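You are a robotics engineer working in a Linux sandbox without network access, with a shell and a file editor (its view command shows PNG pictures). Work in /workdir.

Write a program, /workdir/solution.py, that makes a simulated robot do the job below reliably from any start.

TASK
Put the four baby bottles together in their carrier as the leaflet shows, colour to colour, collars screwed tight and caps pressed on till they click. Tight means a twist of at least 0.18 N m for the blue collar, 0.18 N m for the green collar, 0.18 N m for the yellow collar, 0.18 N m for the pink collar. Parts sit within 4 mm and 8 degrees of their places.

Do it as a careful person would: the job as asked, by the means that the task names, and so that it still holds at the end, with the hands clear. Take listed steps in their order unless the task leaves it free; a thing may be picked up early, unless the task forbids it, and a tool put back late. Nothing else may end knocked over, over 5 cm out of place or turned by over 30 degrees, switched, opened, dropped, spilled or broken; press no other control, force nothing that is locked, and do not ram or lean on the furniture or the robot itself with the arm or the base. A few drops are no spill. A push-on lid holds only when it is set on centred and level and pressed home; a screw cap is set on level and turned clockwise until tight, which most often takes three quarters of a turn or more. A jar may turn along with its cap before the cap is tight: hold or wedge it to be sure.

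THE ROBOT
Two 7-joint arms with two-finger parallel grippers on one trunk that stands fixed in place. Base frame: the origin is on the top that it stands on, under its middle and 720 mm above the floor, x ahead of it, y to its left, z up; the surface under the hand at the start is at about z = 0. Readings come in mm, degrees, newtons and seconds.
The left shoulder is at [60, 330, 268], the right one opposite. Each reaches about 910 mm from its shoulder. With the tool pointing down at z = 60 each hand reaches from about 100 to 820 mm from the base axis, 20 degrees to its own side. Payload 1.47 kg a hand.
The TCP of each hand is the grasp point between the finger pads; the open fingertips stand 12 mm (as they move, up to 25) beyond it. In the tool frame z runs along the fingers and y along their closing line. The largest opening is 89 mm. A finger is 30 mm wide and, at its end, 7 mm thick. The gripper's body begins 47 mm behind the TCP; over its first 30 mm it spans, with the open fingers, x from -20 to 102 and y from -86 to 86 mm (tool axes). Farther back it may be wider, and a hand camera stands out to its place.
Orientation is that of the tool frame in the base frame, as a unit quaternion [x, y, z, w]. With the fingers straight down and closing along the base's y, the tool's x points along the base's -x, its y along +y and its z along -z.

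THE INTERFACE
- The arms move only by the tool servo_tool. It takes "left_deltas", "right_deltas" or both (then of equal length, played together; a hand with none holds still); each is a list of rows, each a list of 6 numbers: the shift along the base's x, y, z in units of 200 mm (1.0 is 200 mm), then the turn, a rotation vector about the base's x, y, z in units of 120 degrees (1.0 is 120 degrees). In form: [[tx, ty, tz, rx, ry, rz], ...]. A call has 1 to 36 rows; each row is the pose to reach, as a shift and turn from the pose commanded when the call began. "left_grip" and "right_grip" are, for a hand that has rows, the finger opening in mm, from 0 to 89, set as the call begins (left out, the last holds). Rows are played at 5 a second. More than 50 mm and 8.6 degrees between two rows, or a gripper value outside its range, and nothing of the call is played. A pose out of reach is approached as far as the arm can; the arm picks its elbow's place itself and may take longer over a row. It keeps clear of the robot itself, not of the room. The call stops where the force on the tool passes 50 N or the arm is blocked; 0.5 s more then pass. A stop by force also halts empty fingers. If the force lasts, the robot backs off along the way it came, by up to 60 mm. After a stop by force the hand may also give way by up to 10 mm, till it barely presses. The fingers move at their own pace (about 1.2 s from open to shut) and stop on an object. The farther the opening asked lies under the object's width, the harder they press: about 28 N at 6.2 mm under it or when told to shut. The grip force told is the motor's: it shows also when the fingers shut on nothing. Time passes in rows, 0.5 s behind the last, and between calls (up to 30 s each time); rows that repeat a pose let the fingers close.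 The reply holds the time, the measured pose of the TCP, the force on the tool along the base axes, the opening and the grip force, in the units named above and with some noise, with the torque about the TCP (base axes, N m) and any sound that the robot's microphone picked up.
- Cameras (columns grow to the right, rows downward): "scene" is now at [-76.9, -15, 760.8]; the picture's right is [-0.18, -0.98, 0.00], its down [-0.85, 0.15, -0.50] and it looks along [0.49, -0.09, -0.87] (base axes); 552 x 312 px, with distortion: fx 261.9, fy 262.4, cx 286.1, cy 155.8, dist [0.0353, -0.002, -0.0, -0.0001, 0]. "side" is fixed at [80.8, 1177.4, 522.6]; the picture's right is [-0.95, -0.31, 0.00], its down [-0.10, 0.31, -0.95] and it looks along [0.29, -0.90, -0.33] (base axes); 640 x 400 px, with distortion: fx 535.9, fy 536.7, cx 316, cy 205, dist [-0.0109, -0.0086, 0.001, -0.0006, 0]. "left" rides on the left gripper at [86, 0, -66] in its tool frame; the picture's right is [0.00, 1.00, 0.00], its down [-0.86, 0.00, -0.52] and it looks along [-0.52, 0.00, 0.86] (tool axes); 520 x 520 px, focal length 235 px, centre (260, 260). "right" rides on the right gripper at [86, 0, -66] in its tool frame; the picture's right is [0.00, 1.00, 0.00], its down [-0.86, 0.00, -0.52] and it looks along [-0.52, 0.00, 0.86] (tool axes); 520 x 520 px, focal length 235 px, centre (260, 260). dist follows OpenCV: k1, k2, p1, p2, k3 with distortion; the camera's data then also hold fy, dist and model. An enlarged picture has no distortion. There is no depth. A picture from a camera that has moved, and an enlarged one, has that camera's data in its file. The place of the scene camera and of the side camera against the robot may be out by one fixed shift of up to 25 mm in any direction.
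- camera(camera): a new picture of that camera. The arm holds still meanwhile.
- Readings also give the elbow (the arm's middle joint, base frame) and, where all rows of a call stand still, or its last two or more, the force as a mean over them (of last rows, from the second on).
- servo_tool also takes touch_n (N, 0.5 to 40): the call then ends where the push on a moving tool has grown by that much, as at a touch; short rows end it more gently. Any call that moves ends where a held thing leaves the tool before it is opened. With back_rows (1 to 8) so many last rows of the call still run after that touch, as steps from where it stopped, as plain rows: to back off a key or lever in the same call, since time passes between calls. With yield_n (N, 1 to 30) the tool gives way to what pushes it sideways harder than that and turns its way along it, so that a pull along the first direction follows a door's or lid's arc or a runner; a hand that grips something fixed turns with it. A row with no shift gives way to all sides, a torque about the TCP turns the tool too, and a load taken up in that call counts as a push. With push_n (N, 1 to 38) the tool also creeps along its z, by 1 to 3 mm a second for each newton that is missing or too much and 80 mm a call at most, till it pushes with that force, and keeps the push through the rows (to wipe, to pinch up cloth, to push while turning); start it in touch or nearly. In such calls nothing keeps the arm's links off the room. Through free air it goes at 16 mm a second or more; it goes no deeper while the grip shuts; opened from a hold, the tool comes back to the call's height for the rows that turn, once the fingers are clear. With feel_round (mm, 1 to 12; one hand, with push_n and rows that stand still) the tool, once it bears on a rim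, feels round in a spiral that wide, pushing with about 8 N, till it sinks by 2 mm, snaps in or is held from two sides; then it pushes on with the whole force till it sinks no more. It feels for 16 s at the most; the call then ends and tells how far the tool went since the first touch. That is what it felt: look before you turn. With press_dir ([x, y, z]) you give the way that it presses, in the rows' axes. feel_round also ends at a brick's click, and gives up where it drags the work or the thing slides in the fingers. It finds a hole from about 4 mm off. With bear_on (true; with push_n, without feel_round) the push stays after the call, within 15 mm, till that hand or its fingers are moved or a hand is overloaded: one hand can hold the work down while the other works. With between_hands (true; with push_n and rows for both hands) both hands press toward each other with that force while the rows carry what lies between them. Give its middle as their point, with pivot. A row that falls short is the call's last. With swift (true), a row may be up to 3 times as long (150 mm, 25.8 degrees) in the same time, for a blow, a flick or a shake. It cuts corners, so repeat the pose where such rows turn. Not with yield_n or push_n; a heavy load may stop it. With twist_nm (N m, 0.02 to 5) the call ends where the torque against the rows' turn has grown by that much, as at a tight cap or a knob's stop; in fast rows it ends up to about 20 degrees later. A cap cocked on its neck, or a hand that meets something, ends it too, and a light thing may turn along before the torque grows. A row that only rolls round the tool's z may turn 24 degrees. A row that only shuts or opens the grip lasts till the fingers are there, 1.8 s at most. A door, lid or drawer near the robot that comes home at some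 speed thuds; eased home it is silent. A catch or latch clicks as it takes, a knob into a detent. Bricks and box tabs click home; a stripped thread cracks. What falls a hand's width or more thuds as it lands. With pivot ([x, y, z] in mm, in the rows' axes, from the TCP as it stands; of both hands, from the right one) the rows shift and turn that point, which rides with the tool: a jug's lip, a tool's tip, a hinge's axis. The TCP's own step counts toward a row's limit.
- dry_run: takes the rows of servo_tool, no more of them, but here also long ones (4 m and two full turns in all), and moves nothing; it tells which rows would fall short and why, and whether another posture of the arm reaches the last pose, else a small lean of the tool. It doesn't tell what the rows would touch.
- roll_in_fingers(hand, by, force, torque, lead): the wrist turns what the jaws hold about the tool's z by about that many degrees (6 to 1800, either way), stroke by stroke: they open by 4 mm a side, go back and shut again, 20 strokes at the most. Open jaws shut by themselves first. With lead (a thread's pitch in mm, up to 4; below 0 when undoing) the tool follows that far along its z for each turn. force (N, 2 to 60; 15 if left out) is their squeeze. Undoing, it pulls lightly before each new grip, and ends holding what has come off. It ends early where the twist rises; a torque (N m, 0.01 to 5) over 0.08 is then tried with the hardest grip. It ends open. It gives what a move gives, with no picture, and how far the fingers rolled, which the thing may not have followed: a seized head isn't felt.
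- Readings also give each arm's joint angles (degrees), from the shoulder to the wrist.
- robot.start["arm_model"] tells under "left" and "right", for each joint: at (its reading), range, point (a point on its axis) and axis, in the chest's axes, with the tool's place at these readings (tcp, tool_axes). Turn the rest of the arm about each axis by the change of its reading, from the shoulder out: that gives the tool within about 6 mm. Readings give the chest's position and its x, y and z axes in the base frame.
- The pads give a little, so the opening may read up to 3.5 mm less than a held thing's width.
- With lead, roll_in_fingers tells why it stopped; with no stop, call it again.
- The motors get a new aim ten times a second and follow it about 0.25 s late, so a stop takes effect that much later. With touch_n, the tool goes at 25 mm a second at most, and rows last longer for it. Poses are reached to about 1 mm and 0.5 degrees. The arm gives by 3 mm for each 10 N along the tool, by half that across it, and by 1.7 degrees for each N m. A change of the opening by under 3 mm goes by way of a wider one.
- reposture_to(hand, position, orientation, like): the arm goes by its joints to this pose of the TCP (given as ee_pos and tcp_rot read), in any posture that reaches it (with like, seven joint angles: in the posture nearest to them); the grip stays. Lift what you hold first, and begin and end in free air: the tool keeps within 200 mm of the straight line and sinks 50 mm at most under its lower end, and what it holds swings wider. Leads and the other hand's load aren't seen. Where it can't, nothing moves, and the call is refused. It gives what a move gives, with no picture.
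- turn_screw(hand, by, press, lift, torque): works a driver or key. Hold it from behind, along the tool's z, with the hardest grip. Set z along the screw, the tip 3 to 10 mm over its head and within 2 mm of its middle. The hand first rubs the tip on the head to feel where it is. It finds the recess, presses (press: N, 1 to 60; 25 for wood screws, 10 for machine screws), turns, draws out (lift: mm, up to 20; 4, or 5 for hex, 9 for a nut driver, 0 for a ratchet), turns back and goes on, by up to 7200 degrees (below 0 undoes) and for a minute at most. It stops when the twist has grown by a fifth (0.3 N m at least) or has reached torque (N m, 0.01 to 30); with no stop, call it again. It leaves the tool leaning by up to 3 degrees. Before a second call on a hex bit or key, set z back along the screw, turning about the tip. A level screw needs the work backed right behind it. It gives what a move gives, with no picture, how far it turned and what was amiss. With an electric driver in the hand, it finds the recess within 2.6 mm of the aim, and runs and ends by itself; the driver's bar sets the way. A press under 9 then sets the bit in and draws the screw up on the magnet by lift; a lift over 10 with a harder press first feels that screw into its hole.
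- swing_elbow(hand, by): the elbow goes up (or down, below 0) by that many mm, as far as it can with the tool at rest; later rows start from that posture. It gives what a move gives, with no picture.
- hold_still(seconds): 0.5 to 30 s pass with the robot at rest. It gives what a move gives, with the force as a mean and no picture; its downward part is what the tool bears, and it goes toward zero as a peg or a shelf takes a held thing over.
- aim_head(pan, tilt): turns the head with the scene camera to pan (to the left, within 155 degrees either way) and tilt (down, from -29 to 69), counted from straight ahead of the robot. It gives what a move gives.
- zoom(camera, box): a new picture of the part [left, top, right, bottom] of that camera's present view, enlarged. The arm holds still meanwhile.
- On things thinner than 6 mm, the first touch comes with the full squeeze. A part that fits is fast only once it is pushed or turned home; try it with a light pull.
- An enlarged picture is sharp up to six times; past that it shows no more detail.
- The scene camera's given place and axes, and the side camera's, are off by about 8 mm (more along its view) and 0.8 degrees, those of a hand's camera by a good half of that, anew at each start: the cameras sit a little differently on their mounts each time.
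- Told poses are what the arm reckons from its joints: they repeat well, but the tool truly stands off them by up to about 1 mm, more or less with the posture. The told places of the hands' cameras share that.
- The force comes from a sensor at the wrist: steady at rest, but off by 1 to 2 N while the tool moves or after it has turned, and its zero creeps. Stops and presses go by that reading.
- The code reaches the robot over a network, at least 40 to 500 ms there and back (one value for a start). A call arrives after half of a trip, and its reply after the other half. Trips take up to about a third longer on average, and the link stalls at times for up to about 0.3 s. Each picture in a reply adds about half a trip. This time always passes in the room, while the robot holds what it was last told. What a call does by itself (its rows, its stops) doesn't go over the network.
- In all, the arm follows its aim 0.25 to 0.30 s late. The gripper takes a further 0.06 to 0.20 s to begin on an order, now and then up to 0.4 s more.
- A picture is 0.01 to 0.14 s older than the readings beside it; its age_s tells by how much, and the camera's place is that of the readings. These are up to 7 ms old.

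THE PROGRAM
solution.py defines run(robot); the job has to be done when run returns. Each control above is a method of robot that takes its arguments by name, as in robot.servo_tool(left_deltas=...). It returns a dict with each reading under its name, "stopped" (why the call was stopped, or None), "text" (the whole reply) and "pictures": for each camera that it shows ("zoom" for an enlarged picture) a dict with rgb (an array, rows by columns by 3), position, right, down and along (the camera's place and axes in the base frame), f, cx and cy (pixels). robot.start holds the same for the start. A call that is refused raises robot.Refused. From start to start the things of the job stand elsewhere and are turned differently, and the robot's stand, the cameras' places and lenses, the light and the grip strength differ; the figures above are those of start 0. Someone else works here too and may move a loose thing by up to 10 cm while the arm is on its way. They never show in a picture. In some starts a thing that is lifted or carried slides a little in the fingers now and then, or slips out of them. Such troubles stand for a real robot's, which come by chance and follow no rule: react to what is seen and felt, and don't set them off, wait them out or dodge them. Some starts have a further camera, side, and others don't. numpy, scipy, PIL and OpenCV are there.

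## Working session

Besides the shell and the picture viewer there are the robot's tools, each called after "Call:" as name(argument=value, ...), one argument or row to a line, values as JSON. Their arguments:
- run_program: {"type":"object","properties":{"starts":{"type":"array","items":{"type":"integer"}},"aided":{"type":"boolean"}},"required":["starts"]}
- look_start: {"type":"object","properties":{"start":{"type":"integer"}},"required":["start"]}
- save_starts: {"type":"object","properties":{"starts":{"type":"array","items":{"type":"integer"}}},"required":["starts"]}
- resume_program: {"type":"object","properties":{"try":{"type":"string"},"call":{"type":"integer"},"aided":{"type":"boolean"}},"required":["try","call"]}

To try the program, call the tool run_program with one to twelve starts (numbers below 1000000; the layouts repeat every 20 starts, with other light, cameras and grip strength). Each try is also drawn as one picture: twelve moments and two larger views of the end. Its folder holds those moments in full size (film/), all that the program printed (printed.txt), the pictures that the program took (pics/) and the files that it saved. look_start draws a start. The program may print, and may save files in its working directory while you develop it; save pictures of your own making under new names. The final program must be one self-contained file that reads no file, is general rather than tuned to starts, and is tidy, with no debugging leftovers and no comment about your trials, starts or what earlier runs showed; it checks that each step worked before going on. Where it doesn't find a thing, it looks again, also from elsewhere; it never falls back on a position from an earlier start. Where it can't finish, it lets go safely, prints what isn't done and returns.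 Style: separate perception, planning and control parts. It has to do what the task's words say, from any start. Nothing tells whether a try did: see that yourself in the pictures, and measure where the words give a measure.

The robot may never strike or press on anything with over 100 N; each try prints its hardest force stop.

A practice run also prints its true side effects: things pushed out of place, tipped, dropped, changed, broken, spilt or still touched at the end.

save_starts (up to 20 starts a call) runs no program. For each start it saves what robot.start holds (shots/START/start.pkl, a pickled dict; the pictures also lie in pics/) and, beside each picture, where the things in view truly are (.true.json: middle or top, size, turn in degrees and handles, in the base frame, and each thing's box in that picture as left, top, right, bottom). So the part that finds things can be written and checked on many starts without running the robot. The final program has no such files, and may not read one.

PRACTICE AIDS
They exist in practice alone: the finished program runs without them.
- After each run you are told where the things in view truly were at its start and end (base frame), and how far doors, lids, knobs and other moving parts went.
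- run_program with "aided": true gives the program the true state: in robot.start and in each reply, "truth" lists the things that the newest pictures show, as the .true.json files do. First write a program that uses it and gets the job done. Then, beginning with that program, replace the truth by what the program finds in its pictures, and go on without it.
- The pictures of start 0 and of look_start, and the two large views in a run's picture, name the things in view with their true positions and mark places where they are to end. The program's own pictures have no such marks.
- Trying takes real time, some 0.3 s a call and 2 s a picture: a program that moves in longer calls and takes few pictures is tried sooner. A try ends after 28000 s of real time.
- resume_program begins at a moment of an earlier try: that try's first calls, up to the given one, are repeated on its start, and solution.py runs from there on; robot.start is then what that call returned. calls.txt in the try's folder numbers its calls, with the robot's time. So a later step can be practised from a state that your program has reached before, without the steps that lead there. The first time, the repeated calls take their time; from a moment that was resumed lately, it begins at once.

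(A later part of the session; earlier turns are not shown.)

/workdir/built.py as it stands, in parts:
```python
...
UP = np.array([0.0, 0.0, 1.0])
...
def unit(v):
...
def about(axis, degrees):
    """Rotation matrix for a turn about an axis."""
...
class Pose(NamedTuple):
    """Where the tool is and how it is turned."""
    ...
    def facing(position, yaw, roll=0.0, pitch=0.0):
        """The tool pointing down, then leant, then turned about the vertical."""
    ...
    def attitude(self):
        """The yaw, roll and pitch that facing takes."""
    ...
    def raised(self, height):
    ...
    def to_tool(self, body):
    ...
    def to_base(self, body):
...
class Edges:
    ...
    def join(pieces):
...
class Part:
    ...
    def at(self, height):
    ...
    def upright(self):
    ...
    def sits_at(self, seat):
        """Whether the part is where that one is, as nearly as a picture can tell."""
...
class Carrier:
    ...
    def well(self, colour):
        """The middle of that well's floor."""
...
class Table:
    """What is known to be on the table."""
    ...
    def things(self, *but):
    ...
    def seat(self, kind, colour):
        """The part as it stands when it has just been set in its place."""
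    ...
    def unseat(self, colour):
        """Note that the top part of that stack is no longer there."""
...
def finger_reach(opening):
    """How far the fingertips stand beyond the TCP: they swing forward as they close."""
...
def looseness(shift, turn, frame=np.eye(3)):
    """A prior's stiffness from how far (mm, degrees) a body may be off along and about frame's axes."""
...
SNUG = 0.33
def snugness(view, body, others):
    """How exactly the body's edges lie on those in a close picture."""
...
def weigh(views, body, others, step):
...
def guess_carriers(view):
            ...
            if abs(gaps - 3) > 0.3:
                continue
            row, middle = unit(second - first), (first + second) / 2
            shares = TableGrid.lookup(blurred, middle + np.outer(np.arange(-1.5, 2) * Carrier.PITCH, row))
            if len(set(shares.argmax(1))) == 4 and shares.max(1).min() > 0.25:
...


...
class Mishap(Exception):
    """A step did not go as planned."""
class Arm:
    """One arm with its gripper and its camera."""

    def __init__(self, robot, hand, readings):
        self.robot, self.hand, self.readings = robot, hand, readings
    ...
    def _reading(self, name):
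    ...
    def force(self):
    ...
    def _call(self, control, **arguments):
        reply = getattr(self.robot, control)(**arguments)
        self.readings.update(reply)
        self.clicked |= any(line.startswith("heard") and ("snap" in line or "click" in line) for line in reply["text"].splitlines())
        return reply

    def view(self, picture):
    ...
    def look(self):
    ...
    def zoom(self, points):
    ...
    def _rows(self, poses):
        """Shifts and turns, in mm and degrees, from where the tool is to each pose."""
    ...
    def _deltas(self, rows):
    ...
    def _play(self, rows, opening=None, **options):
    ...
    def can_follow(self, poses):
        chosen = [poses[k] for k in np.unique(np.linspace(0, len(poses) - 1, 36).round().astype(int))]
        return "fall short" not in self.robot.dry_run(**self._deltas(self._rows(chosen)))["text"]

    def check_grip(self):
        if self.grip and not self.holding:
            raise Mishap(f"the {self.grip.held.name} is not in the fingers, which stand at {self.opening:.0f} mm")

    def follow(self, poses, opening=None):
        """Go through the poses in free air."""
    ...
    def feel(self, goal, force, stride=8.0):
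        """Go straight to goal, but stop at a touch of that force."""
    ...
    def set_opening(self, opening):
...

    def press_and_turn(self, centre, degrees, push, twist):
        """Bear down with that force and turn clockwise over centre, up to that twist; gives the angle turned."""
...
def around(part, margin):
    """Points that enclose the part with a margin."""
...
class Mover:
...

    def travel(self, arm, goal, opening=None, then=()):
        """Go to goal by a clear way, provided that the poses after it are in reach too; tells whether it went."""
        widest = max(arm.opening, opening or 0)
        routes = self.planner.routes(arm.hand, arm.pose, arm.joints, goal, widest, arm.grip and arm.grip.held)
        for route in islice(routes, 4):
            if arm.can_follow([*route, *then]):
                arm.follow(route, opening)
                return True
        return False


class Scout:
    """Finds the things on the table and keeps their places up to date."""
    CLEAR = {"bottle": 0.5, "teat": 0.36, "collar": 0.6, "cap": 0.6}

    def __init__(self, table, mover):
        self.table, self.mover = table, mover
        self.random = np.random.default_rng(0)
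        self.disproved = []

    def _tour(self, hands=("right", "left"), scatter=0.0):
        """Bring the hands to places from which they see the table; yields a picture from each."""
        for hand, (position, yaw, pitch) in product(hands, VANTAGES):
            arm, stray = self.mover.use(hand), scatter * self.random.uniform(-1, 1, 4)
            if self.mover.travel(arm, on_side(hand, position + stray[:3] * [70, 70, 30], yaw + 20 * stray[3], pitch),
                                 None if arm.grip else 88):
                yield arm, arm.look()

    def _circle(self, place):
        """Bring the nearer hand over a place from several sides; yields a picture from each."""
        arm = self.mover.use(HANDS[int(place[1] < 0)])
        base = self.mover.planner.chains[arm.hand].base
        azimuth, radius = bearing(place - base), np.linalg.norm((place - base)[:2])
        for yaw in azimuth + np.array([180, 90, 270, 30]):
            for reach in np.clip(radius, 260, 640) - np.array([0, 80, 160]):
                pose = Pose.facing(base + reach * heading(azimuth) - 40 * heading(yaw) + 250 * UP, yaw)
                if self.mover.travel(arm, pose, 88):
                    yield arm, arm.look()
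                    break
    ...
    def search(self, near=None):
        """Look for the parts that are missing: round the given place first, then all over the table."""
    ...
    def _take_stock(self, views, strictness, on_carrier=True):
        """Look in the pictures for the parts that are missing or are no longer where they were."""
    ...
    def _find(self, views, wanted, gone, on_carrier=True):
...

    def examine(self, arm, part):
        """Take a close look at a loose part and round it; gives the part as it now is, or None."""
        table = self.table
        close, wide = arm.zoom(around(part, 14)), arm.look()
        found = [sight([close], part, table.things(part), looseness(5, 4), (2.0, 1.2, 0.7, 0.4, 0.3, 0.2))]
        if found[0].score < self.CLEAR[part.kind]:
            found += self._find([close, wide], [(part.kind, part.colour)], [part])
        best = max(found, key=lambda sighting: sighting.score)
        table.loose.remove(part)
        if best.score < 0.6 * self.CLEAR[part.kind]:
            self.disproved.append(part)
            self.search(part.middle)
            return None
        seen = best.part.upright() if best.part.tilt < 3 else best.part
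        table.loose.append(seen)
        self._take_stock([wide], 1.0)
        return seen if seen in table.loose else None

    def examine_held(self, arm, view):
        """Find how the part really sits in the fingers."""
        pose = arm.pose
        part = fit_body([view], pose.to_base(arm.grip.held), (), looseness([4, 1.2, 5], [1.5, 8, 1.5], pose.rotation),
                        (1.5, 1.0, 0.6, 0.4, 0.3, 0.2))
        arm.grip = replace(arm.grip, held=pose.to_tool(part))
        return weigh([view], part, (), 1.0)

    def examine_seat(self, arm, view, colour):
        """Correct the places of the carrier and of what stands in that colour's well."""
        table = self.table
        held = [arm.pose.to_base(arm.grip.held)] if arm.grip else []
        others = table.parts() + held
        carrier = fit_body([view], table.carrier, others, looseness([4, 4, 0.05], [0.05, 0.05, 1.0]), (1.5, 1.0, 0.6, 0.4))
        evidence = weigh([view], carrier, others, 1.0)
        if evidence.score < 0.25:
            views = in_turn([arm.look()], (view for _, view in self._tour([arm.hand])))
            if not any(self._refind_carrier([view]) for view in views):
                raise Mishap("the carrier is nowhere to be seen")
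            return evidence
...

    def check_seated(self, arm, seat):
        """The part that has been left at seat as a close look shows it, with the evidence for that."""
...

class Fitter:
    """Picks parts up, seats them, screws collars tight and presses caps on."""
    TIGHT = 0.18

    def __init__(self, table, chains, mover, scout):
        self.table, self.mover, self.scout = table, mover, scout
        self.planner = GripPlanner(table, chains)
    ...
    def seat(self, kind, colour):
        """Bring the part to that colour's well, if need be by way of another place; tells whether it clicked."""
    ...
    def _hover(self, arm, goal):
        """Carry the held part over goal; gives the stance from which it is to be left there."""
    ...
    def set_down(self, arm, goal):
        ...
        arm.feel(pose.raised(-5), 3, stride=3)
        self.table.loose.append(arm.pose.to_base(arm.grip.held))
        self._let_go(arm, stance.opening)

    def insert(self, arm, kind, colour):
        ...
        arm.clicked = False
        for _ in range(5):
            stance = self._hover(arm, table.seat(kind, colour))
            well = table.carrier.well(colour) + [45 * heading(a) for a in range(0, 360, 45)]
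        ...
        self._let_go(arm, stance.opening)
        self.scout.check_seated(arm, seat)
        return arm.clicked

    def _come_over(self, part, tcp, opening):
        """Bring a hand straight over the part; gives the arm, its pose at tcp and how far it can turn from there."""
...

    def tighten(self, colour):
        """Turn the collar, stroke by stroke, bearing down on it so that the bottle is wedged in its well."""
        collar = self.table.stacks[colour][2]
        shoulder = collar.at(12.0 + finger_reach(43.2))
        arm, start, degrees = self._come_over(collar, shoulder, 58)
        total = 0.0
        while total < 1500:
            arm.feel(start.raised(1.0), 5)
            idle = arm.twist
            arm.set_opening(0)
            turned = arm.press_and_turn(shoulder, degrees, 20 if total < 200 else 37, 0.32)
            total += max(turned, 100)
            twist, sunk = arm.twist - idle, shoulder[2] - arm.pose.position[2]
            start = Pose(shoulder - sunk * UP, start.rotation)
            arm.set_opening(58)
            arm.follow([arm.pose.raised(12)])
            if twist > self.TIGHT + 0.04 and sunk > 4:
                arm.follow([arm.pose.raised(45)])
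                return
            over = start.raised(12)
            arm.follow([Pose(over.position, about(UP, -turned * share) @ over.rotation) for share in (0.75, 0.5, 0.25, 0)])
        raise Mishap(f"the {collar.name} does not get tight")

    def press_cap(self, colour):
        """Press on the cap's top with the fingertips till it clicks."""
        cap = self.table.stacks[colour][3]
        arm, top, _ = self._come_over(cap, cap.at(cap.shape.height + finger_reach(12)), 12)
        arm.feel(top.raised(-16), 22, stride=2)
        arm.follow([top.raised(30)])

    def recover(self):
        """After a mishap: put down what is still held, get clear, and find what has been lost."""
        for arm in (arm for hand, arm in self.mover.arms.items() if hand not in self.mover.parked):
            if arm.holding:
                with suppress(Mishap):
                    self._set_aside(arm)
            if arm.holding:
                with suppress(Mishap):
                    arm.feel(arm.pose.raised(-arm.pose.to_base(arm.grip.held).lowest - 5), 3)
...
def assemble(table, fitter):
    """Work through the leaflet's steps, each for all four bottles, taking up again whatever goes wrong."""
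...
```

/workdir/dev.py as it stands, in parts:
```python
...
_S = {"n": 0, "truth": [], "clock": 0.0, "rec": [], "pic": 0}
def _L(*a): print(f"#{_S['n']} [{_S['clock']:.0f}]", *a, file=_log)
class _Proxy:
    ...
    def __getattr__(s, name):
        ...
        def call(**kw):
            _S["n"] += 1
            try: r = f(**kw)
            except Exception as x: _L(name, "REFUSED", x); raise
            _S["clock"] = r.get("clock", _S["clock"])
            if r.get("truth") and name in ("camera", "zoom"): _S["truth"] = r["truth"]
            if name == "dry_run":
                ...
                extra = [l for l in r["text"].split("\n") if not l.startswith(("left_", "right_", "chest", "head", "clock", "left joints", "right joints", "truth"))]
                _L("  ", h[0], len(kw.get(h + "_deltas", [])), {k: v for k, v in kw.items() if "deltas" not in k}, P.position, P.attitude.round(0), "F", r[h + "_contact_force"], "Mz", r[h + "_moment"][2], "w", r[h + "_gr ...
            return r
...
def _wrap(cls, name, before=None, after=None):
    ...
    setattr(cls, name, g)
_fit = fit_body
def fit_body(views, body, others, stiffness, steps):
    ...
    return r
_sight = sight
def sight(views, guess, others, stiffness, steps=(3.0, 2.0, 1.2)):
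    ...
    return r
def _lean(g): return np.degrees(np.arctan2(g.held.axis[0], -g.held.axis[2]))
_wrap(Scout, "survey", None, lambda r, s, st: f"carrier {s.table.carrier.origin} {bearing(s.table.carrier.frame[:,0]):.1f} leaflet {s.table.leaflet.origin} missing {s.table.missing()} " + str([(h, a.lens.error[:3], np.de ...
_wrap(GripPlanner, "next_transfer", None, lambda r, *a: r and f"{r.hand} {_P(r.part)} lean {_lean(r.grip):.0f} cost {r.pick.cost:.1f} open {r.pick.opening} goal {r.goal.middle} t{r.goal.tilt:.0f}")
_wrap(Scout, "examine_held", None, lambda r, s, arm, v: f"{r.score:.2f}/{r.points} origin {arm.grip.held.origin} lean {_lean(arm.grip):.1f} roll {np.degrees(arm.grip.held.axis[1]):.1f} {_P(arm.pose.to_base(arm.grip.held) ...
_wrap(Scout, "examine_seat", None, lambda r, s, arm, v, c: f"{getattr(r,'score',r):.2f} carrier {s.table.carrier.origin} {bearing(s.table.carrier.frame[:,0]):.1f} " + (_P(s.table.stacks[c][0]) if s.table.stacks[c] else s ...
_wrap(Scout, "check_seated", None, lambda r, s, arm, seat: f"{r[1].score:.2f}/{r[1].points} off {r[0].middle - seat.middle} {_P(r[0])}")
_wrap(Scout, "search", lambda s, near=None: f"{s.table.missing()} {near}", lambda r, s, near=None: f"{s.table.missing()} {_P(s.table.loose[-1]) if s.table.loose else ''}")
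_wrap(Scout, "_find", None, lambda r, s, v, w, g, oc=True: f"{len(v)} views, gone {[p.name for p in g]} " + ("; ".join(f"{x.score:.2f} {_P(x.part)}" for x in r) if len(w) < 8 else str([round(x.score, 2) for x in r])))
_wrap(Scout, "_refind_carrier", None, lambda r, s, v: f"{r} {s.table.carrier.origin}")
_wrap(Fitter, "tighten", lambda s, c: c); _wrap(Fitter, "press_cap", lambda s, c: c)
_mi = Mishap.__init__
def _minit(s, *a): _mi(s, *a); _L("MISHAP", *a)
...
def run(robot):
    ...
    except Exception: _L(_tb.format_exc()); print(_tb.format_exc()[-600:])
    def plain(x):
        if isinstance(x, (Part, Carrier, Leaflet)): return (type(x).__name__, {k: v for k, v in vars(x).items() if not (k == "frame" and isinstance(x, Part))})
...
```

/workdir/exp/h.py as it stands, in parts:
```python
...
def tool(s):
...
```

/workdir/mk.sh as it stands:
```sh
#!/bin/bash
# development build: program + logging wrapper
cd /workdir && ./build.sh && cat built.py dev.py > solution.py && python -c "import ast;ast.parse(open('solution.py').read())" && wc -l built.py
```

```bash
cd /workdir; grep -E "^#[0-9]+ \[[0-9]+\] +r " runs/014_start3/log.txt | head -24 | sed -e 's/ q \[[^]]*\]//' | cut -c1-150; sed -n '528,552p' runs/014_start3/log.txt | cut -c1-215
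```

```text
#4 [9]    r 5 {'right_grip': 88.0} [ 329.8 -230.5  330.2] [0. 0. 8.] F [0.1, 0.3, 0.2] Mz 0.0 w 88.8 
#8 [13]    r 11 {'right_grip': 88.0} [ 420.1 -179.6  329.8] [-75.  -0.   0.] F [-5.2, -3.9, 0.9] Mz 0.0 w 88.8 
#11 [16]    r 8 {'right_grip': 88.0} [ 400.2 -400.   329.8] [-80.  -0.   5.] F [-5.7, -4.0, 0.9] Mz -0.08 w 88.8 
#14 [20]    r 15 {'right_grip': 88.0} [ 399.9 -279.7  330.6] [170.   0.  -8.] F [-8.2, -6.5, 1.1] Mz -0.16 w 88.8 
#18 [24]    r 12 {'right_grip': 88.0} [ 379.7 -190.4  299.5] [90. -0.  0.] F [-5.9, -4.7, 1.2] Mz 0.01 w 88.8 
#22 [28]    r 11 {'right_grip': 88.0} [ 280.3 -519.9  329.9] [95. -0. -0.] F [-6.2, -4.5, 1.0] Mz 0.0 w 88.8 
#26 [30]    r 5 {} [ 179.5 -560.2  350.2] [118.   0.   0.] F [-7.0, -5.3, 1.4] Mz 0.0 w 88.8 
#65 [99]    r 20 {'right_grip': 88.0} [421.    3.4 250.3] [-138.   -0.   -0.] F [-7.7, -6.2, 1.6] Mz 0.0 w 88.8 
#67 [101]    r 1 {'right_grip': 88.8} [421.    3.3 250.1] [-138.   -0.   -0.] F [-7.9, -6.1, 1.6] Mz 0.0 w 88.8 
#68 [102]    r 3 {} [421.4   3.  315.6] [-138.   -0.    0.] F [-7.9, -6.2, 1.5] Mz 0.0 w 88.8 
#70 [114]    r 19 {} [ 179.6 -560.   349.4] [118.   0.  -0.] F [-7.4, -5.7, 1.4] Mz -0.01 w 88.8 
#141 [242]    r 21 {'right_grip': 48.0} [483.9  -1.7 184. ] [-146.    0.   -0.] F [-8.0, -5.8, 1.5] Mz 0.01 w 47.5 
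#144 [245]    r 2 {} [484.5  -2.4 174.8] [-146.    0.   -0.] F [-7.7, -5.9, 1.6] Mz 0.01 w 47.5 
#145 [248]    r 9 {'touch_n': 5} [483.6  -1.4 118.4] [-147.   -0.    0.] F [-0.2, 0.1, -0.2] Mz 0.0 w 47.5 
#146 [250]    r 1 {'right_grip': 0.0} [483.6  -1.4 118.6] [-147.   -0.    0.] F [-0.2, 0.2, 0.1] Mz 0.0 w 36.0 
#147 [251]    r 3 {} [483.3  -1.6 143.9] [-147.   -0.    0.] F [-0.2, 0.2, -0.8] Mz -0.01 w 36.0 
#149 [254]    r 7 {} [372.7  70.9 169.9] [-135.    0.    0.] F [0.2, 0.4, -0.7] Mz 0.0 w 36.0 
#151 [255]    r 2 {} [374.   71.2 164.1] [-135.   -0.    0.] F [0.0, 0.4, -0.7] Mz 0.01 w 36.0 
#152 [258]    r 9 {'touch_n': 5} [372.9  71.4 126.5] [-135.   -0.    0.] F [0.5, 0.1, 0.4] Mz 0.0 w 36.0 ["stopped in row 9 (right hand): the force on
#153 [259]    r 1 {'right_grip': 48.0} [372.9  71.4 126.5] [-135.   -0.    0.] F [0.1, 0.0, 0.1] Mz 0.0 w 48.0 
#154 [260]    r 3 {} [372.6  71.2 191.3] [-135.   -0.    0.] F [0.3, 0.0, -0.1] Mz 0.0 w 48.0 
#157 [266]    r 22 {} [ 180. -560.  350.] [118.   0.  -0.] F [1.4, -0.1, -0.6] Mz -0.01 w 48.0 
#223 [352]    r 18 {'right_grip': 48.0} [ 480.4 -108.7  189.4] [-156.    0.   -0.] F [-0.1, -0.6, 0.0] Mz 0.0 w 48.0 
#227 [356]    r 3 {'right_grip': 48.0} [ 493.6 -110.2  189.1] [-146.    1.   -6.] F [0.1, -0.5, -0.4] Mz -0.01 w 48.0 
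#446 [682] tighten pink
#448 [688]    r 20 {'right_grip': 58.0} [374.9 -87.8 187.9] [ 8. -0.  0.] F [8.5, 6.1, -1.3] Mz 0.01 w 57.6 q [ 159   20 -125  135   19   58 -165] 
#449 [690]    r 6 {'touch_n': 5} [374.9 -88.3 147.9] [8. 0. 0.] F [0.0, -0.1, 0.2] Mz -0.01 w 57.6 q [ 157   14 -121  139   16   50 -163] 
#450 [692]    r 1 {'right_grip': 0.0} [375.1 -88.4 148.4] [8. 0. 0.] F [0.0, -0.2, 0.2] Mz 0.0 w 42.8 q [ 157   15 -121  139   16   50 -163] 
#451 [694]    r 4 {'push_n': 20} [377.4 -87.3 148.7] [ 7. -0. -0.] F [-4.9, -2.8, 20.6] Mz -0.03 w 42.8 q [ 156   14 -120  138   16   50 -162] 
#452 [698]    r 17 {'push_n': 20, 'twist_nm': 0.32} [374.7 -88.7 144.7] [68. -0. -1.] F [-6.0, -2.3, 17.8] Mz 0.02 w 42.8 q [ 126   65 -104  134   63   82  103] 
#453 [700]    r 1 {'right_grip': 58.0} [374.6 -88.7 144.8] [68. -0. -1.] F [-5.1, -3.8, 0.9] Mz 0.0 w 58.3 q [ 126   65 -104  134   63   82  103] 
#454 [701]    r 2 {} [372.9 -90.1 147.4] [68. -0. -1.] F [-5.0, -3.8, 0.8] Mz 0.01 w 58.3 q [ 127   65 -105  135   63   82  103] 
#455 [708]    r 36 {} [375.2 -88.3 156.6] [-16.   0.   0.] F [-1.7, -1.3, 0.3] Mz 0.0 w 58.3 q [ 156   17 -120  138   19   52 -141] 
#456 [710]    r 4 {} [374.6 -88.6 156.5] [ 7. -0.  0.] F [0.1, 0.0, 0.3] Mz 0.0 w 58.3 q [ 159   16 -123  138   16   52 -163] 
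#457 [711]    r 3 {'touch_n': 5} [375.6 -89.1 146. ] [ 7. -0.  0.] F [0.1, 0.1, -0.1] Mz 0.01 w 58.3 q [ 158   14 -121  139   15   50 -162] 
#458 [713]    r 1 {'right_grip': 0.0} [375.7 -88.8 146.4] [8. 0. 0.] F [0.1, 0.3, 0.0] Mz 0.0 w 42.8 q [ 160   13 -123  139   15   49 -162] 
#459 [715]    r 4 {'push_n': 37} [380.2 -85.8 145.8] [ 8. -0. -1.] F [-6.8, -4.4, 35.4] Mz -0.02 w 42.8 q [ 158   12 -122  138   14   48 -161] 
#460 [720]    r 17 {'push_n': 37, 'twist_nm': 0.32} [374.9 -88.5 142.4] [68. -0. -1.] F [-5.6, -3.9, 2.4] Mz 0.0 w 42.4 q [ 126   64 -104  135   63   81  102] ['stopped in row 17 (right hand): the torque grew by the
#461 [721]    r 1 {'right_grip': 58.0} [374.9 -88.6 142.3] [68. -0. -1.] F [-4.9, -4.0, 0.7] Mz 0.0 w 58.0 q [ 126   64 -104  135   63   81  102] 
#462 [722]    r 2 {} [374.6 -89.3 154.1] [68. -0. -1.] F [-5.0, -3.8, 0.8] Mz -0.01 w 58.0 q [ 127   64 -105  134   62   82  102] 
#463 [730]    r 36 {} [375.1 -88.1 154. ] [-16.   0.  -0.] F [-1.5, -1.4, 0.1] Mz 0.0 w 58.0 q [ 157   16 -121  138   18   51 -140] 
#464 [731]    r 4 {} [375.7 -88.6 154.7] [7. 0. 0.] F [0.3, 0.1, -0.2] Mz 0.0 w 58.0 q [ 159   15 -123  138   16   51 -162] 
#465 [733]    r 3 {'touch_n': 5} [375.4 -88.5 143.1] [7. 0. 0.] F [0.0, 0.1, 0.1] Mz 0.01 w 58.0 q [ 158   13 -122  139   15   49 -161] 
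#466 [735]    r 1 {'right_grip': 0.0} [375.1 -88.5 143.3] [7. 0. 0.] F [-0.5, -0.1, 0.5] Mz 0.0 w 42.8 q [ 158   13 -122  139   15   49 -162] 
#467 [736]    r 4 {'push_n': 37} [379.3 -86.  143. ] [ 8. -0. -0.] F [-7.3, -5.5, 35.9] Mz 0.07 w 42.4 q [ 157   12 -120  138   13   48 -160] 
#468 [742]    r 17 {'push_n': 37, 'twist_nm': 0.32} [375.2 -88.7 142. ] [68. -0. -1.] F [-7.9, -4.9, 35.5] Mz 0.18 w 42.8 q [ 126   65 -104  135   63   81  102] 
#469 [743]    r 1 {'right_grip': 58.0} [375.1 -88.8 142.2] [68. -0. -1.] F [-5.3, -4.2, 0.9] Mz 0.0 w 58.0 q [ 126   65 -104  134   63   81  103] 
#470 [744]    r 2 {} [370.7 -90.7 135.6] [67. -0. -0.] F [-5.3, -4.0, 1.0] Mz 0.01 w 58.0 q [ 127   63 -103  136   62   79  104] 
#470 [744] MISHAP the right hand did not get through: out of reach
```

```bash
cd /workdir; python - <<'EOF'
def sub(path, old, new, count=1):
    s=open(path).read(); assert s.count(old)>=1, (path, old); open(path,'w').write(s.replace(old,new,count))
def between(path, a, b, new):
    s=open(path).read(); i=s.index(a); j=s.index(b,i) if b else len(s); open(path,'w').write(s[:i]+new+s[j:])
f='src/f_control.py'
sub(f,'''        reply = getattr(self.robot, control)(**arguments)
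''','''        try:
            reply = getattr(self.robot, control)(**arguments)
        except self.robot.Refused as refusal:
            raise Mishap(f"{control} was refused: {refusal}") from None
''')
sub(f,'''        return "fall short" not in self.robot.dry_run(**self._deltas(self._rows(chosen)))["text"]
''','''        try:
            return "fall short" not in self.robot.dry_run(**self._deltas(self._rows(chosen)))["text"]
        except self.robot.Refused:
            return False
''')
between(f,'    def press_and_turn',None,'''    def take_posture(self, joints):
        """Go over to the posture nearest to those joint angles, with the tool where it is."""
        self._call("reposture_to", hand=self.hand, position=self._reading("ee_pos").tolist(),
                   orientation=self._reading("tcp_rot").tolist(), like=list(map(float, joints)))
        self.check_grip()

    def bear_down(self, centre, push):
        """Push down over centre, and make up for the arm's giving way sideways under that force."""
        self._play(np.zeros((3, 6)), push_n=min(push, 20))
        shift = (centre - self.pose.position + self.GIVE * self.force) * [1, 1, 0] * max(push / 20, 1)
        self._play([np.r_[shift * share, 0, 0, 0] for share in (0.4, 0.7, 1, 1)], push_n=push)

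    def turn(self, degrees, pace=20.0, **options):
        """Roll the tool clockwise, as seen from behind it; gives the angle made and whether the call was stopped."""
        before, count = self.pose.rotation, int(abs(degrees) / pace) + 1
        rows = [np.r_[0, 0, 0, before[:, 2] * degrees * k / count] for k in range(1, count + 1)]
        wrist = self.joints[6]
        stopped = self._play([*rows, rows[-1]], **options)["stopped"]
        made = Rotation.from_matrix(before.T @ self.pose.rotation).as_rotvec(degrees=True)[2]
        rough = (self.joints[6] - wrist) * (1 if self.hand == "right" else -1)
        return rough + (made - rough + 180) % 360 - 180, stopped

    def rise(self, height):
        """Go straight up from the pose last commanded, which after a push lies deeper than the tool."""
        self._play([[0, 0, height * share, 0, 0, 0] for share in (0.7, 1, 1)])
''')
sub(f,'''    """One arm with its gripper and its camera."""
''','''    """One arm with its gripper and its camera."""
    GIVE = 0.3
''')

g='src/g_job.py'
between(g,'    def travel(self','class Scout','''    def travel(self, arm, goal, opening=None, then=()):
        """Go to goal by a clear way, provided that the poses after it are in reach too; tells whether it went."""
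        if not arm.grip and self._drift(arm) > 45:
            self.straighten(arm)
        return (self._go(arm, goal, opening, then)
                or self._drift(arm) > 15 and self.straighten(arm) and self._go(arm, goal, opening, then))

    def _go(self, arm, goal, opening=None, then=()):
        widest = max(arm.opening, opening or 0)
        routes = self.planner.routes(arm.hand, arm.pose, arm.joints, goal, widest, arm.grip and arm.grip.held)
        for route in islice(routes, 4):
            if arm.can_follow([*route, *then]):
                arm.follow(route, opening)
                return True
        return False

    def _usual_posture(self, arm):
        joints, reached = self.planner.chains[arm.hand].solve([arm.pose])
        return joints[0] if reached[0] else arm.joints

    def _drift(self, arm):
        """How far the elbow has wandered from where the plans expect it."""
        return abs(arm.joints - self._usual_posture(arm))[2]

    def straighten(self, arm):
        """Bring the arm back to its usual posture, high over the table; tells whether that was possible."""
        base, pose = self.planner.chains[arm.hand].base, arm.pose
        offset = (pose.position - base) * [1, 1, 0]
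        height = 390 if arm.grip else 310
        high = Pose.facing(base + np.clip(np.linalg.norm(offset), 280, 520) * unit(offset) + height * UP, pose.attitude[0])
        if not self._go(arm, high):
            return False
        with suppress(Mishap):
            arm.take_posture(self._usual_posture(arm))
        return self._drift(arm) < 15


''')
between(g,'    def examine(self','    def examine_seat','''    def examine(self, arm, part):
        """Take a close look at a loose part and round it; gives the part as it now is, or None."""
        table = self.table
        close, wide = arm.zoom(around(part, 18)), arm.look()
        table.loose.remove(part)
        seen = self._make_out(close, part)
        if not seen:
            sightings = self._find([close, wide], [(part.kind, part.colour)], [])
            clear = [s.part for s in sightings if s.score > 0.8 * self.CLEAR[part.kind]]
            seen = next(filter(None, (self._make_out(close, s.part) for s in sightings)), None) or next(iter(clear), None)
        if not seen:
            self.disproved.append(part)
            self.search(part.middle)
            return None
        seen = (seen.upright() if seen.tilt < 2 else seen).above_table()
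        table.loose.append(seen)
        self._take_stock([wide], 1.0)
        return seen if seen in table.loose else None

    def _make_out(self, view, guess, *gone):
        """The part near the guess that a close picture shows beyond doubt, or None."""
        others = self.table.things(*gone)
        part = fit_closely(view, guess, others, looseness(5, 5))
        plain = weigh([view], part, others, 1.0)
        sure = snugness(view, part, others) > SNUG - 0.03 and plain.score > 0.6 * self.CLEAR[part.kind] and plain.points > 20
        return part if sure else None

    def examine_held(self, arm, view):
        """Find how the part really sits in the fingers; tells whether the picture showed that."""
        pose = arm.pose
        part = fit_closely(view, pose.to_base(arm.grip.held), (), looseness([4, 1.2, 5], [1.5, 8, 1.5], pose.rotation))
        if snugness(view, part, ()) < SNUG - 0.03:
            return False
        arm.grip = replace(arm.grip, held=pose.to_tool(part))
        return True

''')
between(g,'    def check_seated','class Fitter','''    def check_top(self, arm, colour):
        """Make sure by a close look that the top part in that colour's well sits as it should."""
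        table, expected = self.table, self.table.stacks[colour][-1]
        seen = self._make_out(arm.zoom(around(expected, 18)), expected, expected)
        if not seen or not seen.sits_at(expected):
            table.unseat(colour)
            table.loose += [seen] if seen else []
            raise Mishap(f"the {expected.name} does not sit in its place")


''')
sub(g,"        self.scout.check_seated(arm, seat)\n","        self.scout.check_top(arm, colour)\n")
sub(g,'''        for _ in range(5):
            stance = self._hover(arm, table.seat(kind, colour))''','''        for aside in self.TRIES:
            stance = self._hover(arm, table.seat(kind, colour))''')
sub(g,'''                continue
            arm.follow([pose.raised(lead_in - 5)])''','''                continue
            pose = Pose(pose.position + about(UP, pose.attitude[0]) @ aside * self.LEEWAY[kind], pose.rotation)
            arm.follow([pose.raised(lead_in - 5)])''')
sub(g,'''    TIGHT = 0.18
''','''    TIGHT = 0.18
    TRIES = np.array([[0, 0, 0], [0, 0, 0], [1, 0, 0], [-1, 0, 0], [0, 1, 0], [0, -1, 0]])
    LEEWAY = {"bottle": 3.5, "teat": 2.0, "collar": 2.0, "cap": 1.5}
''')
sub(g,"        self.table.loose.append(arm.pose.to_base(arm.grip.held))\n","        self.table.loose.append(arm.pose.to_base(arm.grip.held).above_table())\n")
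between(g,'    def tighten','    def press_cap','''    def tighten(self, colour):
        """Turn the collar, stroke by stroke, bearing down on it so that the bottle is wedged in its well."""
        stack = self.table.stacks[colour]
        over_foot = 12.0 + finger_reach(43.0)
        home = stack[0].origin[2] + Table.HOME["collar"] + over_foot
        arm, start, sweep = self._come_over(stack[2], stack[2].at(over_foot), 58)
        for _ in range(8):
            self._take_ring(arm, start)
            idle, nearly_home = arm.twist, arm.pose.position[2] < home + 5.5
            push = 35 if nearly_home else 20
            arm.bear_down(start.position, push)
            turned, stopped = arm.turn(sweep, push_n=push, twist_nm=max(self.TIGHT + 0.08 - (arm.twist - idle), 0.1))
            height = arm.pose.position[2]
            start = start.raised(height - start.position[2])
            stack[2] = replace(stack[2], origin=start.position - over_foot * UP)
            arm.set_opening(58)
            arm.rise(30)
            if stopped and "torque" in stopped and height < home + 3:
                arm.follow([arm.pose.raised(30)])
                return
            arm.turn(-turned)
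            arm.follow([start.raised(10)])
        raise Mishap(f"the {stack[2].name} does not get tight")

    @staticmethod
    def _take_ring(arm, pose):
        """Shut the fingers on the collar's upper ring, so that their tips stand over its shoulder."""
        for _ in range(4):
            arm.feel(pose.raised(1.0), 5)
            arm.set_opening(0)
            width = arm.opening
            if 40 < width < 45.5:
                return
            arm.set_opening(58)
            pose = pose.raised(-3.0 if width < 40 else 2.5)
        raise Mishap("the collar's ring is not to be felt")

''')

d='dev.py'
between(d,'_sight = sight','def _lean','''_close = fit_closely
def fit_closely(v, guess, others, stiffness):
    r = _close(v, guess, others, stiffness)
    _S["rec"].append(dict(n=_S["n"], pic=_S["pic"], tcp=v.tool[0], opening=v.opening, lens=dict(vars(v.lens)), guess=guess, result=r, others=list(others), stiffness=stiffness, steps=(), truth=_S["truth"]))
    e = weigh([v], r, others, 1.0)
    _L("close", f"snug {snugness(v, r, others):.2f} score {e.score:.2f}/{e.points}", _P(r), "moved", r.middle - guess.middle)
    return r
''')
between(d,'_fit = fit_body','_close = fit','')
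between(d,'_wrap(Scout, "examine_held"','_wrap(Scout, "examine_seat"','''_wrap(Scout, "examine_held", None, lambda r, s, arm, v: f"{r} origin {arm.grip.held.origin} lean {_lean(arm.grip):.1f} roll {np.degrees(arm.grip.held.axis[1]):.1f}")
_wrap(Mover, "straighten", lambda s, arm: f"{arm.hand} drift {s._drift(arm):.0f}", lambda r, *a: r)
''')
between(d,'_wrap(Scout, "check_seated"','_wrap(Scout, "search"','')
between(d,'_mi = Mishap','    def plain','''class _Abort(Exception): pass
_mi = Mishap.__init__
def _minit(s, *a):
    _mi(s, *a); _L("MISHAP", *a); _S["mishaps"] = _S.get("mishaps", 0) + 1
Mishap.__init__ = _minit
class _Pickler(_pk.Pickler):
    def persistent_id(s, o):
        if isinstance(o, type) and globals().get(o.__name__) is o and o.__module__ == Pose.__module__: return o.__name__
        if isinstance(o, _Proxy): return "robot"
def _save(fitter):
    with open(f"state_{_S['n']}.pkl", "wb") as f: _Pickler(f).dump(fitter)
def _load(path, robot):
    class U(_pk.Unpickler):
        def persistent_load(s, name): return robot if name == "robot" else globals()[name]
    return U(open(path, "rb")).load()
for _name in ("fit", "tighten", "press_cap"):
    _wrap(Fitter, _name, lambda s, *a: (_save(s), a)[1])
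_RESUME = None; _MAXCLOCK = 1100; _MAXMISHAPS = 8
def _experiment(fitter): assemble(fitter.table, fitter)
#EXTRA
_run = run
def run(robot):
    t0 = _tm.time()
    try:
        if _RESUME:
            _S["n"] = int(_RESUME.split("_")[-1][:-4]); _S["clock"] = robot.start["clock"]
            _experiment(_load(_RESUME, _Proxy(robot)))
        else: _run(_Proxy(robot))
    except _Abort: print("ABORTED by the development limits")
    except Exception: _L(_tb.format_exc()); print(_tb.format_exc()[-600:])
''')
sub(d,'''_wrap(Fitter, "tighten", lambda s, c: c); _wrap(Fitter, "press_cap", lambda s, c: c)\n''','')
sub(d,'''            _S["n"] += 1
''','''            if _S["clock"] > _MAXCLOCK or _S.get("mishaps", 0) > _MAXMISHAPS: raise _Abort
            _S["n"] += 1
''')
sub(d,'''            if r.get("truth") and name in ("camera", "zoom")''','''            if r.get("truth") and name in ("camera", "zoom")''')
sub(d,'''{k: v for k, v in kw.items() if "deltas" not in k}''','''{k: (round(v, 2) if isinstance(v, float) else v) for k, v in kw.items() if "deltas" not in k and k not in ("position", "orientation", "like", "hand")}, "" if name == "servo_tool" else name''')
sub(d,'str(extra)[:200] if extra else ""','" | ".join(e.split(";")[0].replace("the force on the tool changed by as much as was asked", "touch").replace(f" ({h} hand)", "") for e in extra if not e.startswith("stops so far"))[:200]')
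open('mk.sh','w').write('''#!/bin/bash
# development build: program + logging wrapper; optional argument: a file of extra code
cd /workdir && ./build.sh && python - "$1" <<'PY'
import sys, ast
t=open('built.py').read()+open('dev.py').read().replace('#EXTRA\\n',open(sys.argv[1]).read() if sys.argv[1] else '')
ast.parse(t); open('solution.py','w').write(t)
PY
wc -l built.py; python -m pyflakes built.py 2>/dev/null
''')
EOF
./mk.sh; grep -n "'s z\|side" src/e_plan.py | head; python - <<'EOF'
import pickle,numpy as np
s=pickle.load(open('/workdir/shots/0/start.pkl','rb'))
for h in('left','right'): m=s['arm_model'][h]; print(h,m['axis'][6],m['tool_axes'][2],m['range'])
EOF
```

```text
2066 built.py
18:        self.side = np.sign(self.base[1])
35:        return self.READY + self.side * np.array([-azimuth, 0, 0, 0, 0, 0, roll])
56:    """Points (x, y, z, room wanted round it) on the outside of the hand and the wrist, in the tool frame."""
117:def side_grips(part, leans):
161:            attempts += [(part, side_grips(part, (55, 62, 45)), standing),
162:                         (part, side_grips(part, (90, 110, 135, -135, 145, -145)), lying)]
165:            aside = [replace(other, origin=spot, axis=UP) for spot in spots]
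166:            attempts.append((other, [*upright_grips(other), *side_grips(other, (55, 62))], aside))
171:        """The part on its side at spot, with its top toward the nearer arm."""
229:            beside = [t for t in self.table.things() if np.linalg.norm((t.middle - part.middle)[:2]) > 20]
left [0.0002, 0.0003, 1.0] [-0.0002, -0.0003, -1.0] [[-175.0, 175.0], [-116.0, 118.0], [-175.0, 175.0], [-3.0, 181.0], [-175.0, 175.0], [-95.0, 178.0], [-175.0, 175.0]]
right [-0.0001, -0.001, -1.0] [-0.0001, -0.001, -1.0] [[-175.0, 175.0], [-116.0, 118.0], [-175.0, 175.0], [-3.0, 181.0], [-175.0, 175.0], [-95.0, 178.0], [-175.0, 175.0]]
```

```bash
cd /workdir; free -m; cat /sys/fs/cgroup/memory.max 2>/dev/null; tail -3 runs/014_start0/printed.txt
```

```text
               total        used        free      shared  buff/cache   available
Mem:            3984         318        3661          13         226        3666
Swap:              0           0           0
Setback: the right hand did not get through: out of reach.
Not done: collar of the blue bottle, collar of the green bottle, collar of the yellow bottle, collar of the pink bottle, cap of the blue bottle, cap of the green bottle, cap of the yellow bottle, cap of the pink bottle
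calls 1056 pics 89 clock 1849 real 4095 cpu 60 MB 382 cpus 2
```

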